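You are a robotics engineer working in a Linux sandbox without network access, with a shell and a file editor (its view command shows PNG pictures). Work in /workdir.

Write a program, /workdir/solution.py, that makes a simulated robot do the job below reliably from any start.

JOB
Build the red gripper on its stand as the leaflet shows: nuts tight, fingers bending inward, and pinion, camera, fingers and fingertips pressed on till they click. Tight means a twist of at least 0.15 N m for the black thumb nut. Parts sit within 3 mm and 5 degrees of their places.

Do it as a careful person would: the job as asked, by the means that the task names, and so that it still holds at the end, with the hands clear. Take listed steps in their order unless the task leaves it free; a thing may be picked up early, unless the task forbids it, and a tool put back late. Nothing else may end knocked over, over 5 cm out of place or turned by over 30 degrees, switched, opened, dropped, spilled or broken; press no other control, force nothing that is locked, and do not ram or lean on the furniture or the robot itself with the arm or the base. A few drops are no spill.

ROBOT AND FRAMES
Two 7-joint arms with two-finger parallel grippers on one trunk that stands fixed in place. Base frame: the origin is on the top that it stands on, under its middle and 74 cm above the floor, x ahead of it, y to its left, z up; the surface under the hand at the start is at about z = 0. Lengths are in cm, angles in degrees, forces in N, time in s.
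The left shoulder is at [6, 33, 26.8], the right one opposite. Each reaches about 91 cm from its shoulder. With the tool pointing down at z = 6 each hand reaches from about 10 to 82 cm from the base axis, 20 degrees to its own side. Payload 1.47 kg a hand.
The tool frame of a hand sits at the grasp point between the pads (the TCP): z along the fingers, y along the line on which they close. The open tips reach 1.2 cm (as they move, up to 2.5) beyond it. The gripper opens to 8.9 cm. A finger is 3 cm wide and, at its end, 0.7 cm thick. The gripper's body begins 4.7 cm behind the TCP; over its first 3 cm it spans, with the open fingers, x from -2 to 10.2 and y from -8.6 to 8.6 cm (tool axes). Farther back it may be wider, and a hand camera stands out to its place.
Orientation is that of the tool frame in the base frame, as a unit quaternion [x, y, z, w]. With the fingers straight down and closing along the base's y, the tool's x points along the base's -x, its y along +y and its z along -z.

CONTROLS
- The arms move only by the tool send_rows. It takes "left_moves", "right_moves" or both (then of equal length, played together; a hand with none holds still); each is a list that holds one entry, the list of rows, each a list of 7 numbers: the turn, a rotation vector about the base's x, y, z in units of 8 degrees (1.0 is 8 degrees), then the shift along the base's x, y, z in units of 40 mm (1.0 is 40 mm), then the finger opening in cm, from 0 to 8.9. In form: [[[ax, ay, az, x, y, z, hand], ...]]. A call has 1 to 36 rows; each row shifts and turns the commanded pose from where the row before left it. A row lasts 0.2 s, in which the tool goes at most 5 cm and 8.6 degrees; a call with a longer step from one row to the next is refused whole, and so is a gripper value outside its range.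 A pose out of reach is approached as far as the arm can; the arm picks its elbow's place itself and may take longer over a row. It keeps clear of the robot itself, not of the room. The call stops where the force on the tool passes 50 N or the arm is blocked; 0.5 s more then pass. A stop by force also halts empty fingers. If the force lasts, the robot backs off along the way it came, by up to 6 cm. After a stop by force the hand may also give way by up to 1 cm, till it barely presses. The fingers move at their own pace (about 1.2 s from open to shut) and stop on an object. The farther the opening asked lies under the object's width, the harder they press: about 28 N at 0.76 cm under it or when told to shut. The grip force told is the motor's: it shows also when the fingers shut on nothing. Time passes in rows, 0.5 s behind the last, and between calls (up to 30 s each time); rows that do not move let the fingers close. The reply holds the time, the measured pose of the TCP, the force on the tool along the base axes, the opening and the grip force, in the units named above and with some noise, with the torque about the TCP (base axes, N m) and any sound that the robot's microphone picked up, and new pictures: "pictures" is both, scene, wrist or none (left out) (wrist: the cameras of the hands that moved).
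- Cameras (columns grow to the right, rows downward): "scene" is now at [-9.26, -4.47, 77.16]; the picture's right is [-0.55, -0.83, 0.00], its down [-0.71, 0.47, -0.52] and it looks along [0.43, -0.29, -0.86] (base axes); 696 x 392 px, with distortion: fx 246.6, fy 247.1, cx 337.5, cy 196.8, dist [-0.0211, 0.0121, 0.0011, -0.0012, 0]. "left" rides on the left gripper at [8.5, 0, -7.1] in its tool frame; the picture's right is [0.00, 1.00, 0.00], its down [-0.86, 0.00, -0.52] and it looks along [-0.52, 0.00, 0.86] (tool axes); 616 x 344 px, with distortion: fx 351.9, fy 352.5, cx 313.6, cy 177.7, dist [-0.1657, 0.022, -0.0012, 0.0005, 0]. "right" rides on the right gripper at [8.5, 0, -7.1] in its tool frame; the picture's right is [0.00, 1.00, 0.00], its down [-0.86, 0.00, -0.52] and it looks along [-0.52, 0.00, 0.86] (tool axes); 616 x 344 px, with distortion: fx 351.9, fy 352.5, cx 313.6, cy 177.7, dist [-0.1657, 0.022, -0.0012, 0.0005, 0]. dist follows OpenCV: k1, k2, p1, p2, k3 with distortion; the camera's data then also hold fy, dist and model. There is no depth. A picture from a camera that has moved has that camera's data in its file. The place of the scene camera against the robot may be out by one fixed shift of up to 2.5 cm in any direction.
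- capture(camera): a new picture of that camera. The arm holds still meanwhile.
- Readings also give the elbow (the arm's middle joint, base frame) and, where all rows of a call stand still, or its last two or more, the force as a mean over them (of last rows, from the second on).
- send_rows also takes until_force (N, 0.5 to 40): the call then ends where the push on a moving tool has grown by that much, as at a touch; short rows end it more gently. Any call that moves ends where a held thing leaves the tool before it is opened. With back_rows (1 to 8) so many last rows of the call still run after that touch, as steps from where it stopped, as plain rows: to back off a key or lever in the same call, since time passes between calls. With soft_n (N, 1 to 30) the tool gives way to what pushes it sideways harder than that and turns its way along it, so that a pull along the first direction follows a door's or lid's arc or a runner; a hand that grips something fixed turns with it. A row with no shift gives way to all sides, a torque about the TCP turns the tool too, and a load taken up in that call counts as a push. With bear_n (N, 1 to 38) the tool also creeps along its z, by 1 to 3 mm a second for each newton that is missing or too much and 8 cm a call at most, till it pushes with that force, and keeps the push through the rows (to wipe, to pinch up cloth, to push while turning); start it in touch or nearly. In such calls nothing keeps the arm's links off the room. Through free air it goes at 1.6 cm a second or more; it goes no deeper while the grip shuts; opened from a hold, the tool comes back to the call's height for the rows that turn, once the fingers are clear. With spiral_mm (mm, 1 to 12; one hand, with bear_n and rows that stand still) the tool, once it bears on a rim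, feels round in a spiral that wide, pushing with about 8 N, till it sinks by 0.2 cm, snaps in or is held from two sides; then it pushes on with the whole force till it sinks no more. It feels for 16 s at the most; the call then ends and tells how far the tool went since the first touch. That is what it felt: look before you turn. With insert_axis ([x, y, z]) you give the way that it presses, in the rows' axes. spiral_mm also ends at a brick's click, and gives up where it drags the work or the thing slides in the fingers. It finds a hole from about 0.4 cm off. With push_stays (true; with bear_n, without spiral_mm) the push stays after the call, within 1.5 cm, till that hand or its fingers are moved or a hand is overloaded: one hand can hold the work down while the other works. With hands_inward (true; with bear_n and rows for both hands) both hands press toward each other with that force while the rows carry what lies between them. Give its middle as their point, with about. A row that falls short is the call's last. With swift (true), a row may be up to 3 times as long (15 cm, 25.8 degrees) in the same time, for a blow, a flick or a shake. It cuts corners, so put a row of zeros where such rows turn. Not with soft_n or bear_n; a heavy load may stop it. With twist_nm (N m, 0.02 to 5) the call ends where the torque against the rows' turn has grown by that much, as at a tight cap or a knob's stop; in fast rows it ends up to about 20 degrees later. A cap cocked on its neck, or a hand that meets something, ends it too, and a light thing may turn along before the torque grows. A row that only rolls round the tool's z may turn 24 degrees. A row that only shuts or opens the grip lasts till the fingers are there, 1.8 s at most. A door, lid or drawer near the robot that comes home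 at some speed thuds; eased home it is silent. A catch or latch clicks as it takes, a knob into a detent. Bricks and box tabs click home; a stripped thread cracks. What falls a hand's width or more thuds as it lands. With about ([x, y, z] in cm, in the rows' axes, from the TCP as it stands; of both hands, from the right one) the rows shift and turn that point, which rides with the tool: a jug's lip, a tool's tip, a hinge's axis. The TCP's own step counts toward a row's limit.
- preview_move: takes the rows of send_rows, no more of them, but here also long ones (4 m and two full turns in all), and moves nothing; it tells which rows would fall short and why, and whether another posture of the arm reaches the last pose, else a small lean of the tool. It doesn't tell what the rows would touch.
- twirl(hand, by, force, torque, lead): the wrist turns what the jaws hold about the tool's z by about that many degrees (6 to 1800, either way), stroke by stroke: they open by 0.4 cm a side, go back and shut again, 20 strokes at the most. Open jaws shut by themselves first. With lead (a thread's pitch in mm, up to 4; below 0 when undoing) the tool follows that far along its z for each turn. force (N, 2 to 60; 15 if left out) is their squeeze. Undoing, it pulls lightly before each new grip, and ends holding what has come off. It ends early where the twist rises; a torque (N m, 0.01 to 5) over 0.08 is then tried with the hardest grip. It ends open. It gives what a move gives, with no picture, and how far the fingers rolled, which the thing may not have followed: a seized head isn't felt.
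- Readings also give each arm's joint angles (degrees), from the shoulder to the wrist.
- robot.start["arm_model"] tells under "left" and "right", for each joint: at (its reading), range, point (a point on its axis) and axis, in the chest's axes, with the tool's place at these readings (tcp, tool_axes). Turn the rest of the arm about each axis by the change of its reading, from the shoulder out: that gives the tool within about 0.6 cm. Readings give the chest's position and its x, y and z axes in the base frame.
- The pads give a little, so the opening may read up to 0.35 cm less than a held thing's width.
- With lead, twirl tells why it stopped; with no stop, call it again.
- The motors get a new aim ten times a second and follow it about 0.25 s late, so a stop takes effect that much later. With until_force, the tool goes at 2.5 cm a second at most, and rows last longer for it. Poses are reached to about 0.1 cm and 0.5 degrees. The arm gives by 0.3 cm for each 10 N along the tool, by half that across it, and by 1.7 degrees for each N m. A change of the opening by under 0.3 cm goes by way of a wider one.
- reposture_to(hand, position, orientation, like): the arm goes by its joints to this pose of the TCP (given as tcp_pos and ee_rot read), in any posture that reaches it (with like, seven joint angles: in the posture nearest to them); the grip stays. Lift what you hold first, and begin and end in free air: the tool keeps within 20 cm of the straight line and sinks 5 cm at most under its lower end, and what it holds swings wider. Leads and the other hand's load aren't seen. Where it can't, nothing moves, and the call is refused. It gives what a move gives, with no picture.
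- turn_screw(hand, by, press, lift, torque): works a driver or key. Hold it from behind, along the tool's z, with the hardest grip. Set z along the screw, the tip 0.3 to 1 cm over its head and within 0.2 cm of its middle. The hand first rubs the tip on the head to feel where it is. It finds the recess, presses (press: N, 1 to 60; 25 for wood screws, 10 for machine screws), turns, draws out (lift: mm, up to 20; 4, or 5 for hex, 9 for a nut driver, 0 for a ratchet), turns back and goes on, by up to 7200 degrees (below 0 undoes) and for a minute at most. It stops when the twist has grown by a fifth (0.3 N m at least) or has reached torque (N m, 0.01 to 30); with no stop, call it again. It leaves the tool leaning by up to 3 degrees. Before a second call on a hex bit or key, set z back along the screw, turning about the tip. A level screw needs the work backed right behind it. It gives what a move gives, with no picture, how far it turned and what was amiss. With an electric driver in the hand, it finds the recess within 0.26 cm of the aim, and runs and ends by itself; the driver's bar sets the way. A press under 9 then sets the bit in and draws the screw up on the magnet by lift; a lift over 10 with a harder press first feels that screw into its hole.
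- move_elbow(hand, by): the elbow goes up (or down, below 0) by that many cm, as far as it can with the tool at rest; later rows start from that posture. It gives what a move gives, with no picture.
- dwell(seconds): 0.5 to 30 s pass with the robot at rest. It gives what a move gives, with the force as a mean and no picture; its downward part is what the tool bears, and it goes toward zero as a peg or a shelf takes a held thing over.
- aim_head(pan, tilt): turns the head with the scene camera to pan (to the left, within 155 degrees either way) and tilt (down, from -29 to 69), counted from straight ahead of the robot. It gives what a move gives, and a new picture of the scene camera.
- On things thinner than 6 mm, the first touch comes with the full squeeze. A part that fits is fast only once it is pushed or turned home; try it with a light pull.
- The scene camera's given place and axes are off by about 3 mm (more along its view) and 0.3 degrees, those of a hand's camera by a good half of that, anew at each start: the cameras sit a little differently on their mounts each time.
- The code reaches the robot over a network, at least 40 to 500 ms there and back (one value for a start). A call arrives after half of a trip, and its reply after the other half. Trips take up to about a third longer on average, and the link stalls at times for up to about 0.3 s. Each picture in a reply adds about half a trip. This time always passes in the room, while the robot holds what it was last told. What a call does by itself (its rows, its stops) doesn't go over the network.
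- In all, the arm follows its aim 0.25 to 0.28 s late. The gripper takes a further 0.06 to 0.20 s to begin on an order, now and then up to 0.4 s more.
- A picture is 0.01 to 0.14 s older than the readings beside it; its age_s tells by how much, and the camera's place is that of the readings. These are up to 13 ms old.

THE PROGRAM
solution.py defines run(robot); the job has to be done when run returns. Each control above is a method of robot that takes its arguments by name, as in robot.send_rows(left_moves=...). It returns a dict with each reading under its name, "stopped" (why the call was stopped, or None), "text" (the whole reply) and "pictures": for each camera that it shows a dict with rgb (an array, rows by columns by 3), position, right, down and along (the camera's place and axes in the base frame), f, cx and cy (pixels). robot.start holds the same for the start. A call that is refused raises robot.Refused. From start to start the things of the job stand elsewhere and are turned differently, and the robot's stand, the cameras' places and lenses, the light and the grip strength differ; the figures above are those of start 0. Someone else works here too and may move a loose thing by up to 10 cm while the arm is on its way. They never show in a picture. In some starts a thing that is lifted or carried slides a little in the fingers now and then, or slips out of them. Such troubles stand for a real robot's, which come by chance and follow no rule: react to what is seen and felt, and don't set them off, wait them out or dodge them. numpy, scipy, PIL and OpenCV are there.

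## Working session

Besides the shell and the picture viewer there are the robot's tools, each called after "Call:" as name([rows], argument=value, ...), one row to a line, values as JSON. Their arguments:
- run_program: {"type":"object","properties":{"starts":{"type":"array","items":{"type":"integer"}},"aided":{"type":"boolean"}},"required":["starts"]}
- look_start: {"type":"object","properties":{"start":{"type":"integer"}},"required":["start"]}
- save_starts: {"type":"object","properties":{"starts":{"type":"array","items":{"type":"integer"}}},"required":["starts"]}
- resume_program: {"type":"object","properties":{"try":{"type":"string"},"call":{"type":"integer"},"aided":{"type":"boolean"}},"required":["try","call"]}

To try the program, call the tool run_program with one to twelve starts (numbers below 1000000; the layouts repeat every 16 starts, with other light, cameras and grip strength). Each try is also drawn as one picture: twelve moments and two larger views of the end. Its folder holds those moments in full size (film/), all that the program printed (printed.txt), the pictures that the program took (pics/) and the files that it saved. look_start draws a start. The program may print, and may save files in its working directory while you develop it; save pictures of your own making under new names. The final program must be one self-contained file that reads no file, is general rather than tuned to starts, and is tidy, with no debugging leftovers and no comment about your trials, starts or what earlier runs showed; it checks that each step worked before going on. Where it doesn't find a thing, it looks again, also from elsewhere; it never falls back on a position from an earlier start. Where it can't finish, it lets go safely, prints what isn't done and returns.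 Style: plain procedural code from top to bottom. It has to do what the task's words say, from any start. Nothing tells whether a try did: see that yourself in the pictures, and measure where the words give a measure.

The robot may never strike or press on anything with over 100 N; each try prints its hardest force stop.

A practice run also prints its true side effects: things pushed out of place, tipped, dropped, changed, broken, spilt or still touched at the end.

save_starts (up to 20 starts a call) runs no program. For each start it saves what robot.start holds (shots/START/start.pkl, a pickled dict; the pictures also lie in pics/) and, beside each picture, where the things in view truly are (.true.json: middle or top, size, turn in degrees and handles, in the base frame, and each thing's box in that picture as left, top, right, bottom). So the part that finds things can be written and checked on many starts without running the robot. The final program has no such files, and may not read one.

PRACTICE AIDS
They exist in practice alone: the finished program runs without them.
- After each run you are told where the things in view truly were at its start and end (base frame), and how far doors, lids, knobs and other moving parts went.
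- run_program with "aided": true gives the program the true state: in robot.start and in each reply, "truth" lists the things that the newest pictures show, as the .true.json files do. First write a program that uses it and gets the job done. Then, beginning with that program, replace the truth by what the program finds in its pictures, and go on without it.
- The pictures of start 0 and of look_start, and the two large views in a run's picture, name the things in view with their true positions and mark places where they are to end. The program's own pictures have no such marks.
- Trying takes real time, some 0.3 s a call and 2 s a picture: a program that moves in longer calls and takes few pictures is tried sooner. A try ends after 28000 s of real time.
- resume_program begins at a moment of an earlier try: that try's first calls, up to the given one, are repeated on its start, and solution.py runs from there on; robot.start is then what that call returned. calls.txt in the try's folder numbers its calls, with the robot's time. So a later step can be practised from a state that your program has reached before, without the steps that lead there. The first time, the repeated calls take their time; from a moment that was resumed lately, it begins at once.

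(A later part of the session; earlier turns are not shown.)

```bash
cd /workdir && cat src/65_work.py src/90_run.py
```

```text
# ---------------------------------------------------------------- measuring against the stand

def built_blockers(w, skip=None):
    return [(SHAPES[thing["kind"]]["planes"], thing["pose"]) for thing in w.things if thing.get("built") and thing is not skip]


def shift_built(w, drift):
    """Moves the stand's known place, and all that is on it, to where this arm's camera has it."""
    drift = nudge(drift[:3, 3], turn_between(np.eye(4), drift))
    for thing in [thing for thing in w.things if thing.get("built")]:
        thing["pose"] = drift @ thing["pose"]
        add_thing(w, thing)


def stack_top(w):
    return max(solid["high"][2] for thing in w.things if thing.get("built") for solid in thing["obstacles"])


def calibrate(w, hand):
    """Finds how the hand's camera really sits, from pictures of the stand with the wrist rolled."""
    grips = [dict(pose=w.stand["pose"] @ frame(0, 0, stack_top(w) + 7, yaw) @ DOWN, width=WIDE, cost=0) for yaw in range(0, 360, 30)]
    options, views = stances(w, hand, grips, rise=0, slack=0), []
    set_grip(w, hand, WIDE)
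    for roll in (-100, 0, 100) if joints(w, hand)[6] < 0 else (100, 0, -100):
        stance = min(options, key=lambda stance: abs(stance["angles"][6] - roll) + 10 * stance["cost"], default=None)
        if stance and travel(w, hand, stance["pose"], stance["angles"]):
            views.append(look(w, hand))
    place = lambda n, k: inverse(views[k]["told"] @ nudge(n[:3], n[3:6])) @ w.stand["pose"] @ frame(n[6], n[7], 0, n[8])
    numbers, support = fit([(view, STAND, built_blockers(w, w.stand)) for view in views], place, np.zeros(9),
                           [0.1] * 3 + [0.1] * 3 + [0.5, 0.5, 0.5], (12, 8, 5, 3, 2, 1.5, 1.5))
    log("calibrate", hand, len(views), numbers, support, w.stand["pose"][:3, 3])
    if len(views) > 1 and support > 0.4:
        w.correction[hand] = nudge(numbers[:3], numbers[3:6])
        w.calibrated.add(hand)
        shift_built(w, w.stand["pose"] @ frame(numbers[6], numbers[7], 0, numbers[8]) @ inverse(w.stand["pose"]))


def sight_stand(w, view):
    """Takes the stand's place from this view; False if the view doesn't bear it out."""
    blockers, pose = built_blockers(w, w.stand), w.stand["pose"]
    if w.held:
        blockers.append((SHAPES[w.held["kind"]]["planes"], view["tool"] @ w.held["in_hand"]))
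    level = frame(*pose[:2, 3], 0, yaw_of(pose))
    placed = lambda n: level @ nudge(n[:3], n[3:])
    numbers, support = fit([(view, STAND, blockers)], lambda n, k: inverse(view["pose"]) @ placed(n), np.zeros(6),
                           [0.2, 0.2, 0.02, 0.02, 0.02, 0.2], (6, 4, 2, 1.5, 1.5))
    log("  stand", placed(numbers)[:3, 3], numbers, support)
    if support > 0.35:
        shift_built(w, placed(numbers) @ inverse(pose))
    return support > 0.35


def sight_built(w, view, thing, spread, model=None):
    """Fits a part on the stand, with this much play along and about its own axes; returns the numbers and their support."""
    blockers, pose = built_blockers(w, thing), thing["pose"]
    if w.held:
        blockers.append((SHAPES[w.held["kind"]]["planes"], view["tool"] @ w.held["in_hand"]))
    scene, place = (view, model or SHAPES[thing["kind"]], blockers), lambda n, k: inverse(view["pose"]) @ pose @ frame(*n)
    guesses = [np.array([along, 0, 0, 0.0]) for along in ((0, -0.2, 0.2, -0.4, 0.4) if thing["kind"] in SLIDING else (0,))]
    numbers, support = max((fit([scene], place, guess, spread) for guess in guesses), key=lambda pair: pair[1] - 0.2 * abs(pair[0][0]))
    log("  built", thing["kind"], numbers, support)
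    return numbers, support


def sight_load(w, view, spread, guess=np.zeros(6)):
    """Fits the held part; spread tells how far it may have moved along and about the base's axes as the hand has them."""
    pose = view["tool"] @ w.held["in_hand"]
    pivot = frame(*carry(pose, w.held["point"]), np.degrees(np.arctan2(-view["tool"][0, 1], view["tool"][1, 1])))
    placed = lambda n: pivot @ nudge(n[:3], n[3:]) @ inverse(pivot) @ pose
    numbers, support = fit([(view, SHAPES[w.held["kind"]], built_blockers(w))], lambda n, k: inverse(view["pose"]) @ placed(n),
                           guess, spread, (9, 6, 4, 3, 2, 1.5, 1.5))
    return inverse(view["tool"]) @ placed(numbers), numbers, support


def fix_load(w, view):
    """Notes exactly where the part is between the fingers, if this view shows it."""
    in_hand, numbers, support = sight_load(w, view, [0.3, 0.1, 1e-4, 1e-4, 1e-4, 1e-4 if w.held["kind"] in ROUND else 2])
    log("  load", w.held["kind"], numbers, support)
    if support > 0.28:
        w.held.update(in_hand=in_hand, fixed=True)


def load_moved(w, view, step):
    """Whether the held part has slid or turned in the fingers; if so, notes how it lies in them now."""
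    if not w.held["fixed"]:
        fix_load(w, view)
    numbers, support = sight_load(w, view, [0.3, 1e-3, 1e-3, 1e-3, 1e-3, 1e-3])[1:]
    log("  load", w.held["kind"], numbers, support)
    slid = abs(numbers[0]) > 0.22 + 0.05 * step["slides"]
    if not slid and support > 0.32:
        return False
    pitches = np.arange(-48, 49, 4 if w.held["width"] > 4.5 else 12)
    fits = [sight_load(w, view, [0.3, 1e-3, 0.15, 1e-3, 5, 1e-3], np.array([along, 0, up, 0, pitch, 0]))
            for along, up, pitch in product((0, -0.5, 0.5), (0, -0.5), pitches)]
    in_hand, numbers, best = max(fits, key=lambda found: found[2] - 0.001 * abs(found[1][4]) - 0.05 * norm(found[1][:3]))
    log("SLID", slid, numbers, best)
    if not slid and best < max(0.35, support + 0.15 + 0.05 * step["slides"]):
        return False
    w.held["in_hand"] = in_hand
    step["slides"] += 1
    return True


# ---------------------------------------------------------------- picking up and setting down

def holding(w):
    """Whether a part is still between the fingers; where one has slipped out, notes the place."""
    if w.held and opening_of(w, w.held["hand"]) < w.held["opening"] - 0.4:
        log("LOST", w.held["kind"], tool(w, w.held["hand"])[:3, 3])
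        w.hints += [(w.held["kind"], place * [1, 1, 0]) for place in (w.held["origin"], tool(w, w.held["hand"])[:3, 3])]
        w.tipped.add(w.held["kind"])
        w.held = None
    return w.held is not None


def open_for(w, stance):
    opening = min(WIDE, stance["width"] + stance["slack"] + 2 * np.clip(stance["room"] - 0.25, 0, 0.6))
    if not -0.4 < w.grip[stance["hand"]] - opening < 0.1:
        set_grip(w, stance["hand"], opening)


def hover(w, stance):
    hand = stance["hand"]
    use_arm(w, hand)
    if hand not in w.calibrated:
        calibrate(w, hand)
    if not step_clear(w, hand, stance["width"] + 2):
        step_out(w, hand)
    open_for(w, stance)
    return travel(w, hand, stance["top"], stance["top_angles"])


def descend(w, stance, beyond=0.0, force=5):
    """Down along the stance's way in, till it is there or touches something; returns how far short it has stopped."""
    hand, top = stance["hand"], stance["top"]
    if norm(w.aim[hand][:3, 3] - top[:3, 3]) > 0.7 or norm(turn_between(w.aim[hand], top)) > 4:
        glide(w, hand, top)
    distances = [*np.linspace(stance["rise"], 0.9, int(min(stance["rise"] * 2, 26)))[1:], 0.5, 0.25, 0.08, 0]
    distances += list(np.arange(-0.1, -beyond, -0.1))
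    play(w, hand, [backed(stance["pose"], distance, stance["slant"]) for distance in distances], until_force=force)
    log("  down", bool(w.read["stopped"]), tool(w, hand)[:3, 3] - stance["pose"][:3, 3])
    return norm((tool(w, hand) - stance["pose"])[:3, 3])


def withdraw(w, stance):
    """Back along the stance's way in, from where the hand is."""
    hand = stance["hand"]
    left = max(1.0, norm(stance["top"][:3, 3] - w.aim[hand][:3, 3]))
    play(w, hand, [backed(w.aim[hand], share * left, stance["slant"]) for share in eased(left, 1.6)])


def grasp(w, thing, stance):
    """From above the part: goes down, grips it and lifts it. False if it isn't in the hand then."""
    hand, width, kind = stance["hand"], stance["width"], thing["kind"]
    open_for(w, stance)
    if descend(w, stance) < 0.45:
        opening = w.grip[hand]
        set_grip(w, hand, max(0, width - 1.5))
        log("  grip", opening_of(w, hand), w.read[hand + "_grasp_force"], w.read[hand + "_wrist_force"])
        if -0.45 < opening_of(w, hand) - width < 0.3:
            view = look(w, hand)
            moved, point = view["tool"] @ inverse(stance["pose"]), carry(thing["pose"], stance["point"])
            gripped = frame(*carry(moved, point)[:2], 0, yaw_of(moved)) @ frame(*-point[:2]) @ thing["pose"]
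            w.held = dict(kind=kind, hand=hand, width=width, opening=opening_of(w, hand), point=stance["point"], origin=point,
                          in_hand=inverse(view["tool"]) @ gripped, fixed=False)
            fix_load(w, view)
            forget(w, thing)
        else:
            set_grip(w, hand, opening)
    if not w.held:
        w.shunned.append((hand, stance["top_angles"]))
    withdraw(w, stance)
    return holding(w)


def let_go(w, stance):
    hand = stance["hand"]
    set_grip(w, hand, w.held["opening"] + np.clip(0.45 + 2 * (stance["room"] - 0.1), 0.55, 1.1))
    w.held = None
    withdraw(w, stance)


def free_spots(w, hand):
    """Places on the bench with much room around them that are handy for this arm."""
    cells = GRID[::4, ::4].reshape(-1, 3)
    room = cv2.distanceTransform(np.uint8(w.ground < 0), cv2.DIST_L2, 5)[::4, ::4].ravel() / 2 + 2
    for height in (0.5, 9):
        room = np.minimum(room, gaps(np.c_[cells + [0, 0, height], np.zeros(len(cells))][:, None], surroundings(w), 11.0))
    far = {side: norm(cells[:, :2] - SHOULDERS[side]) for side in OTHER}
    score = (room - 0.05 * norm(cells - w.stand["pose"][:3, 3]) - 0.3 * np.maximum(0, np.abs(far[hand] - 42) - 14)
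             - 0.05 * np.maximum(0, far[OTHER[hand]] - 60) - 99 * ~on_bench(w, cells, 8))
    for _ in range(6):
        spot = cells[score.argmax()]
        if room[score.argmax()] > 0.5 * np.ptp(SHAPES[w.held["kind"]]["corners"], axis=0).max() + 1.5:
            yield spot, score.max()
        score[norm(cells - spot) < 8] = -999


def set_down(w, step):
    """Puts the held part on the bench, as upright as may be, where it is easy to take again."""
    hand, kind, in_hand = w.held["hand"], w.held["kind"], w.held["in_hand"]
    way = setting(kind, in_hand, w.held["width"]) or setting(kind, in_hand, w.held["width"], 1.5)
    if way is None:
        return False
    rest, grip = way
    places = [(frame(*spot[:2], 0, yaw) @ frame(*-middle_of(kind, rest)[:2]), score)
              for spot, score in free_spots(w, hand) for yaw in range(0, 360, 30)]
    options = stances(w, hand, [dict(pose=place @ grip, width=w.held["width"], cost=-score / 2, part=place @ rest)
                                for place, score in places], slant=True)[:16:2]
    for stance in options:
        again = plan_pick(w, step, dict(kind=kind, pose=stance["part"]))
        stance["total"] = stance["cost"] + (again["total"] if again else 99)
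        if again and (again["direct"] or again["tilt"] < tilt_of(rest) - 30):
            stance["total"] -= 20
            break
    for stance in sorted(options, key=lambda stance: stance.get("total", 99))[:4]:
        log("set down", kind, stance["part"][:3, 3], tilt_of(rest), stance["angles"], stance["cost"], stance.get("total"))
        if holding(w) and travel(w, hand, stance["top"], stance["top_angles"]) and holding(w):
            if load_moved(w, look(w, hand), step):
                return set_down(w, step)
            if descend(w, stance, 0.45) < 1.2 and holding(w):
                let_go(w, stance)
                step["moves"] += 1
                add_thing(w, dict(kind=kind, pose=stance["part"], score=1.3, scores={kind: 1.3}, merit=0.9, sharpness=0))
                return True
            withdraw(w, stance)
    return False


def doubt(w, thing):
    thing.update(score=thing["score"] - 0.3, merit=thing["merit"] - 0.5)
    w.hints.append((thing["kind"], thing["pose"][:3, 3]))


def pick_up(w, step, thing, stance):
    """Looks at the part from above it and takes it in about this stance; returns the exact one, or None if that failed."""
    hand, kind = stance["hand"], thing["kind"]
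    log("fetch", kind, hand, thing["pose"][:2, 3], tilt_of(thing["pose"]), thing["score"], stance["key"], stance["angles"], stance["direct"], stance["total"], stance["room"])
    if not hover(w, stance):
        return None
    seen = [part for part in notice(w, look(w, hand)) if part["kind"] == kind
            and norm(middle_of(kind, part["pose"]) - middle_of(kind, thing["pose"])) < 1.5]
    log("  seen", [(t["pose"][:2, 3], t["agreement"], t["support"], t["marks"]) for t in seen])
    if not seen:
        doubt(w, thing)
        w.shunned.append((hand, stance["top_angles"]))
        return None
    exact = plan_pick(w, step, seen[0], stance)
    if exact and exact["total"] < stance["total"] + 4 and np.abs(exact["top_angles"] - joints(w, hand)).max() < 35:
        return exact if grasp(w, seen[0], exact) else None
    return None


def push_out(w, thing, stance):
    hand = stance["hand"]
    log("push", thing["kind"], hand, thing["pose"][:2, 3], stance["shove"], stance["pose"][:3, 2], stance["angles"], stance["room"])
    if hover(w, stance):
        set_grip(w, hand, 0)
        if descend(w, stance) < 0.45:
            glide(w, hand, nudge(stance["shove"]) @ stance["pose"], 0.4, until_force=5)
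            log("  pushed", tool(w, hand)[:3, 3] - stance["pose"][:3, 3], w.read["stopped"])
            thing["pose"] = nudge(0.93 * (tool(w, hand) - stance["pose"])[:3, 3] * [1, 1, 0]) @ thing["pose"]
            add_thing(w, thing).update(merit=0.9, sharpness=0)
        w.shunned.append((hand, stance["top_angles"]))
        withdraw(w, stance)


def make_room(w, step, thing):
    """For a part that can't be gripped where it lies: pushes it out, or puts a neighbour aside. False if neither would help."""
    things, distance = w.things, lambda other: norm(other["pose"][:2, 3] - thing["pose"][:2, 3])
    near = sorted([other for other in things if other["kind"] in PINCHES and not other.get("built") and 0 < distance(other) < 14], key=distance)
    for count in range(len(near) + 1):
        w.things = [other for other in things if all(other is not gone for gone in near[:count])]
        stance = count and plan_pick(w, step, thing) or plan_push(w, thing)
        w.things = things
        if stance and not count:
            push_out(w, thing, stance)
            return True
        if stance:
            errand = dict(kind=near[count - 1]["kind"], costs={tier: {} for tier in range(len(TIERS))}, moves=0, slides=0)
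            stance = plan_pick(w, errand, near[count - 1])
            if stance and pick_up(w, errand, near[count - 1], stance):
                set_down(w, errand)
            return stance is not None
    return False


def fetch(w, step):
    """Finds a part for this step and takes it in a grip with which it can be put in."""
    kind, tried = step["kind"], np.zeros((0, 2))
    for _ in range(30):
        if w.held or step["moves"] > 12 or not candidates(w, kind) and not look_for(w, kind):
            return False
        thing = candidates(w, kind)[0]
        stance, tried = plan_pick(w, step, thing), np.vstack([tried, thing["pose"][:2, 3]])
        stubborn = (norm(tried - tried[-1]) < 1.5).sum() % 4 == 0
        if (stubborn or not stance) and thing["sharpness"] > 11 and thing["score"] > 0.95 and make_room(w, step, thing):
            continue
        if not stance:
            log("no pick", kind, thing["pose"][:2, 3])
            doubt(w, thing)
            continue
        stance = pick_up(w, step, thing, stance)
        if stance and (stance["direct"] or not set_down(w, step)) and holding(w):
            return True
    return False


# ---------------------------------------------------------------- putting in

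def seat_for(w, step, pose):
    """The tool's pose when the held part is in its place, with the part turned as little as may be from this pose."""
    goal = goal_of(step)
    period = 1e-6 if step["kind"] in ROUND else 180 if step["kind"] in TWO_WAY else 360
    turn = yaw_of(pose) - yaw_of(goal)
    return goal @ frame(yaw=turn - wrap(turn, period)) @ inverse(w.held["in_hand"])


def bring(w, step):
    """Carries the held part to above its place; returns the stance, or None."""
    hand, kind = w.held["hand"], step["kind"]
    yaws = range(0, 360, 15 if kind in ROUND else 180 if kind in TWO_WAY else 360)
    grips = [dict(pose=goal_of(step) @ frame(z=0.15, yaw=yaw) @ inverse(w.held["in_hand"]), width=w.held["width"]) for yaw in yaws]
    for grip in grips:
        eye = (grip["pose"] @ MOUNT)[:2, 3]
        grip["cost"] = -(w.stand["pose"][:2, 3] - grip["pose"][:2, 3]) @ (grip["pose"][:2, 3] - eye) / 150
    rise = stack_top(w) + 2.5 - goal_of(step)[2, 3]
    for stance in (stances(w, hand, grips, rise=rise, slack=0.7) or stances(w, hand, grips, rise=rise, slack=0.3))[:4]:
        log("bring", stance["top"][:3, 3], stance["angles"], stance["cost"], stance["room"])
        if travel(w, hand, stance["top"], stance["top_angles"]):
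            return stance
        if not holding(w):
            return None
    for costs in step["costs"].values():
        costs.update({key: cost + 8 for key, cost in costs.items() if key[0] == hand})
    return None


def sight_seat(w, step, bases=()):
    """The tool's pose with the held part in its place, from one picture of both; None if the part has slid or slipped out."""
    if not holding(w):
        return None
    view = look(w, w.held["hand"])
    sight_stand(w, view)
    for base in bases:
        spread = [0.12, 0.08, 1e-4, 1e-4 if base["kind"] in ("servo", "pinion") else 0.3]
        numbers, support = sight_built(w, view, base, spread, GUIDES.get(base["kind"]))
        if support > 0.35:
            base["pose"] = base["pose"] @ frame(*numbers)
    return None if load_moved(w, view, step) else seat_for(w, step, view["tool"] @ w.held["in_hand"])


def line_up(w, step):
    """Sets the held part just over its place; returns the tool's pose for that place, or None."""
    seat = sight_seat(w, step, [base for base in (step["base"], step.get("beside")) if base and base is not w.stand])
    if seat is None:
        return None
    hand, goal = w.held["hand"], raised(seat, step["depth"] + 0.5)
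    if not jump(w, hand, goal, postures(w, hand, goal, seed=joints(w, hand))[0][0]):
        glide(w, hand, goal, 1.0, until_force=5)
    return sight_seat(w, step)


def sink(w, step, seat, height, force):
    """From this height over the seat straight down, slowly at the rim and the bottom, till the push has grown by force.

    Returns how high over the seat the part has stopped."""
    hand, heights = w.held["hand"], [height, height]
    while heights[-1] > -0.3 - force / 25 and len(heights) < 36:
        at_rim = heights[-1] > step["depth"] - 0.25
        heights.append(heights[-1] - (0.05 if at_rim and force < 3 else 0.1 if at_rim or heights[-1] < 0.9 else 0.4))
    play(w, hand, [raised(seat, height) for height in heights], until_force=force)
    log("  sink", force, tool(w, hand)[:3, 3] - seat[:3, 3], w.read[hand + "_wrist_force"], w.read[hand + "_torque"], bool(w.read["stopped"]), w.heard)
    return tool(w, hand)[2, 3] - seat[2, 3]


def push_on(w, step, left, force):
    """Goes on down from where the part is, this high over its seat, with more force."""
    return sink(w, step, raised(tool(w, w.held["hand"]), -left), left, force)


def lower_in(w, step, seat):
    """Lowers the held part into its place, feeling for the way in; returns how high over the seat it has stopped."""
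    hand, depth, kind = w.held["hand"], step["depth"], step["kind"]
    if kind == "slider":
        for aside in (0, -0.04, 0.04, 0, -0.08, 0.08, -0.12, 0.12):
            left = sink(w, step, nudge(aside * goal_of(step)[:3, 1]) @ seat, depth + 0.25, 2)
            if left < depth - 0.2 or not holding(w):
                return push_on(w, step, left, 6) if left > 0.2 and holding(w) else left
    left = sink(w, step, seat, depth + 0.4, 4)
    if left > step["slack"] and holding(w) and "snap" not in w.heard:
        reply = play(w, hand, [w.aim[hand]] * 2, bear_n=10, spiral_mm=3, insert_axis=[0, 0, -1])
        left = tool(w, hand)[2, 3] - seat[2, 3]
        log("  spiral", tool(w, hand)[:3, 3] - seat[:3, 3], w.heard, extra(reply)[0])
    if kind in CLICKING and left <= step["slack"] and holding(w) and "snap" not in w.heard:
        left = push_on(w, step, left, 12)
    return left


def insert(w, step):
    """Lines the held part up and lowers it into its place. False if it has slid or slipped out, or won't go in."""
    for _ in range(2):
        seat = line_up(w, step)
        if seat is None:
            return False
        hand, w.heard = w.held["hand"], ""
        left = lower_in(w, step, seat)
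        if left <= step["slack"] or "snap" in w.heard or not holding(w):
            return holding(w)
        glide(w, hand, raised(w.aim[hand], step["depth"] + 2.5 - left), 1.0)
    return False


def screw_on(w, hand):
    """Turns the nut till it is tight; False if the twist never rose that far."""
    for _ in range(8):
        reply = order(w, "twirl", hand=hand, by=1800, force=15, torque=NUT_TORQUE, lead=0.8)
        log("  twirl", tool(w, hand)[:3, 3], extra(reply))
        w.aim[hand], w.grip[hand], reason = tool(w, hand), opening_of(w, hand), reply["stopped"] or ""
        if "torque asked" in reason or any(float(twist) > 0.85 * NUT_TORQUE for twist in re.findall(r"([\d.]+) N m", reason)):
            return True
    return False


def astray(w, step, pose):
    """The shift along the rails by which a part at this pose lies off its place."""
    rails = w.stand["pose"][:3, 0]
    return rails * (rails @ (pose - place_of(step))[:3, 3])


def slide_home(w, step):
    """Slides the held part, with the slider that it is fixed to, along the rails to its place."""
    hand = w.held["hand"]
    off = lambda: astray(w, step, tool(w, hand) @ w.held["in_hand"])
    for _ in range(4):
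        log("  astray", off(), w.read[hand + "_wrist_force"])
        if norm(off()) < 0.08:
            break
        glide(w, hand, nudge(-off()) @ w.aim[hand], 0.1, until_force=10)
    shift, base = off() - astray(w, step, goal_of(step)), step["base"]
    while base["kind"] in SLIDING:
        base["pose"] = nudge(shift) @ base["pose"]
        base = add_thing(w, base)["base"]


def press_home(w, step, hand):
    """Presses on the top of a mounted part with the shut fingers."""
    corners = SHAPES[step["kind"]]["corners"]
    top = carry(step["pose"], corners[corners[:, 2] > corners[:, 2].max() - 0.01].mean(0))
    grips = [dict(pose=frame(*top, yaw) @ DOWN @ nudge(turn=(0, lean, 0)) @ frame(1.4 * np.sign(lean), 0, -tip_reach(0)),
                  width=0, cost=abs(lean) / 5) for yaw in range(0, 360, 30) for lean in (0, 15, -15)]
    for stance in stances(w, hand, grips, step, rise=4, slack=0)[:3]:
        set_grip(w, hand, 0)
        if travel(w, hand, stance["top"], stance["top_angles"]):
            descend(w, stance, 0.85, 20)
            log("  pressed", w.heard)
            withdraw(w, stance)
            return


def seated(w, step, hand):
    """Whether a picture shows the part in its place; notes exactly where it is."""
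    view = look(w, hand)
    step.update(pose=goal_of(step), built=True)
    add_thing(w, step)
    sight_stand(w, view)
    numbers, support = sight_built(w, view, step, [0.1, 0.1, 1e-4, 1e-4 if step["kind"] in ROUND else 1])
    if support > 0.4:
        step["pose"] = step["pose"] @ frame(*numbers)
    return support > (0.5 if step["kind"] in ("deck", "slider", "cover") else 0.25)


def take_again(w, step, stance, held):
    """Takes hold of a part on the stand again, in the grip that brought it; False if the hand can't get there."""
    hand = stance["hand"]
    shift = nudge((step["pose"] - stance["pose"] @ held["in_hand"])[:3, 3] * [1, 1, 0])
    stance.update(pose=shift @ stance["pose"], top=shift @ stance["top"])
    open_for(w, stance)
    if not travel(w, hand, stance["top"], stance["top_angles"]):
        return False
    if descend(w, stance) > 0.6:
        withdraw(w, stance)
        return False
    set_grip(w, hand, max(0, held["width"] - 1.5))
    lies = inverse(tool(w, hand)) @ step["pose"]
    w.held = dict(held, in_hand=nudge((lies - held["in_hand"])[:3, 3] * [1, 0, 1]) @ held["in_hand"])
    return True


def fasten(w, step, stance):
    """Tightens or presses home the part that the hand has put in, lets go and looks at it; False if it had to come off."""
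    hand, kind, held = stance["hand"], step["kind"], w.held
    tight = kind == "nut" and screw_on(w, hand)
    if kind in SLIDING[1:] and "snap" in w.heard:
        slide_home(w, step)
    let_go(w, stance)
    in_place = seated(w, step, hand)
    if kind in CLICKING and "snap" not in w.heard:
        press_home(w, step, hand)
        in_place = seated(w, step, hand)
    for _ in range(3):
        if kind == "fingertip" and in_place and norm(astray(w, step, step["pose"])) > 0.17 and take_again(w, step, stance, held):
            log("  again")
            slide_home(w, step)
            let_go(w, stance)
            in_place = seated(w, step, hand)
    step["fast"] = tight if kind == "nut" else "snap" in w.heard if kind in CLICKING else in_place
    log("  fastened", step["fast"], in_place)
    if step["fast"] or in_place or step["removals"] > 1 or not take_again(w, step, stance, held):
        return True
    step.update(built=False, removals=step["removals"] + 1)
    forget(w, step)
    return False


def mount(w, step):
    """Does one step of the leaflet, over again where the part slides, slips out or won't go in."""
    for _ in range(10):
        if not fetch(w, step):
            return False
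        stance = bring(w, step)
        if stance and insert(w, step) and fasten(w, step, stance):
            return True
        if stance and norm((tool(w, stance["hand"]) - stance["top"])[:2, 3]) < 2:
            withdraw(w, dict(stance, top=raised(stance["top"], 2)))
        if holding(w) and not set_down(w, step) and holding(w):
            return False
    return False


# ---------------------------------------------------------------- the job

def new_world(robot):
    w = SimpleNamespace(robot=robot, read=dict(robot.start), arm_model=robot.start["arm_model"],
                        chest=np.array(robot.start["chest position"]), fixed=[obstacle(solid) for solid in trunk_solids()],
                        things=[], clutter=[], ground=np.zeros(GRID.shape[:2], np.int8), stripe=np.inf, stand=None,
                        held=None, busy=None, rest={}, calibrated=set(), correction={hand: np.eye(4) for hand in OTHER},
                        grip={hand: WIDE for hand in OTHER}, offsets={hand: [np.zeros(3)] for hand in OTHER}, heard="", hints=[], tipped=set(), shunned=[])
    w.aim = {hand: tool(w, hand) for hand in OTHER}
    return w


def look_over_bench(w):
    find_bench(w)
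    cells = bench_cells(w)
    w.clutter = [obstacle(box(-300, 300, w.bounds[1, 1] - 38, 400, 0, 27), w.bench)]
    views = list(sweep(w, 33, cells[carry(inverse(w.bench), cells)[:, 1] < w.bounds[1, 1] - 12]))
    learn_bench(w, views)
    find_leaflets(w, views)
    pose = find_stand(w, views)
    if pose is None:
        return False
    w.stand = add_thing(w, dict(kind="stand", pose=pose, built=True))
    for view in views:
        notice(w, view)
    return True


def build(w, steps):
    """Takes the leaflet's steps in their order, as far as they work."""
    for number, step in enumerate(steps):
        if not step.get("built"):
            checkpoint(w, steps, number)
            w.hints, w.shunned = [hint for hint in w.hints if hint[0] != steps[number - 1]["kind"] or hint[0] == step["kind"]], []
            try:
                done = mount(w, step)
            except w.robot.Refused as refusal:
                print("The robot refused a move:", refusal)
                done = False
            if not done:
                return


def stand_back(w, steps):
    """Puts down what a hand may still hold and takes the arm away from the work."""
    if holding(w) and not set_down(w, next(step for step in steps if not step.get("built"))) and holding(w):
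        hand = w.held["hand"]
        glide(w, hand, raised(w.aim[hand], -w.aim[hand][2, 3]), until_force=5)
        set_grip(w, hand, w.held["opening"] + 1)
        glide(w, hand, raised(w.aim[hand], 10))
        w.held = None
    if w.busy:
        park(w, w.busy)


def report(steps):
    missing = [step["kind"] for step in steps if not step.get("built")]
    loose = [step["kind"] for step in steps if step.get("built") and not step.get("fast")]
    if missing:
        print("Not done: these parts are not on the stand:", ", ".join(missing))
    if loose:
        print("Not done: these parts may not be tight, clicked in or fully down:", ", ".join(loose))
    if not missing and not loose:
        print("The gripper is built.")


def run(robot):
    w = new_world(robot)
    if not look_over_bench(w):
        print("Not done: the gripper's stand wasn't found, so nothing was built.")
        return
    steps = leaflet_steps(w.stand)
    build(w, steps)
    stand_back(w, steps)
    report(steps)
```

```bash
cd /workdir && timeout 500 python3 dev/t26.py 6 15 2>&1 | tail -50
```

```text
Traceback (most recent call last):
  File "/workdir/dev/t26.py", line 26, in <module>
    elif not set_down(w,step): out+=f" NOSET-{kind}"
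             ~~~~~~~~^^^^^^^^
  File "/workdir/src/65_work.py", line 221, in set_down
    if load_moved(w, look(w, hand), step):
                     ~~~~^^^^^^^^^
  File "/workdir/src/45_move.py", line 82, in look
    view = make_view(order(w, "capture", camera=hand)["pictures"][hand], w.correction[hand])
                     ~~~~~^^^^^^^^^^^^^^^^^^^^^^^^^^^
  File "/workdir/src/45_move.py", line 4, in order
    reply = getattr(w.robot, name)(**arguments)
                    ^^^^^^^
AttributeError: 'types.SimpleNamespace' object has no attribute 'robot'
```

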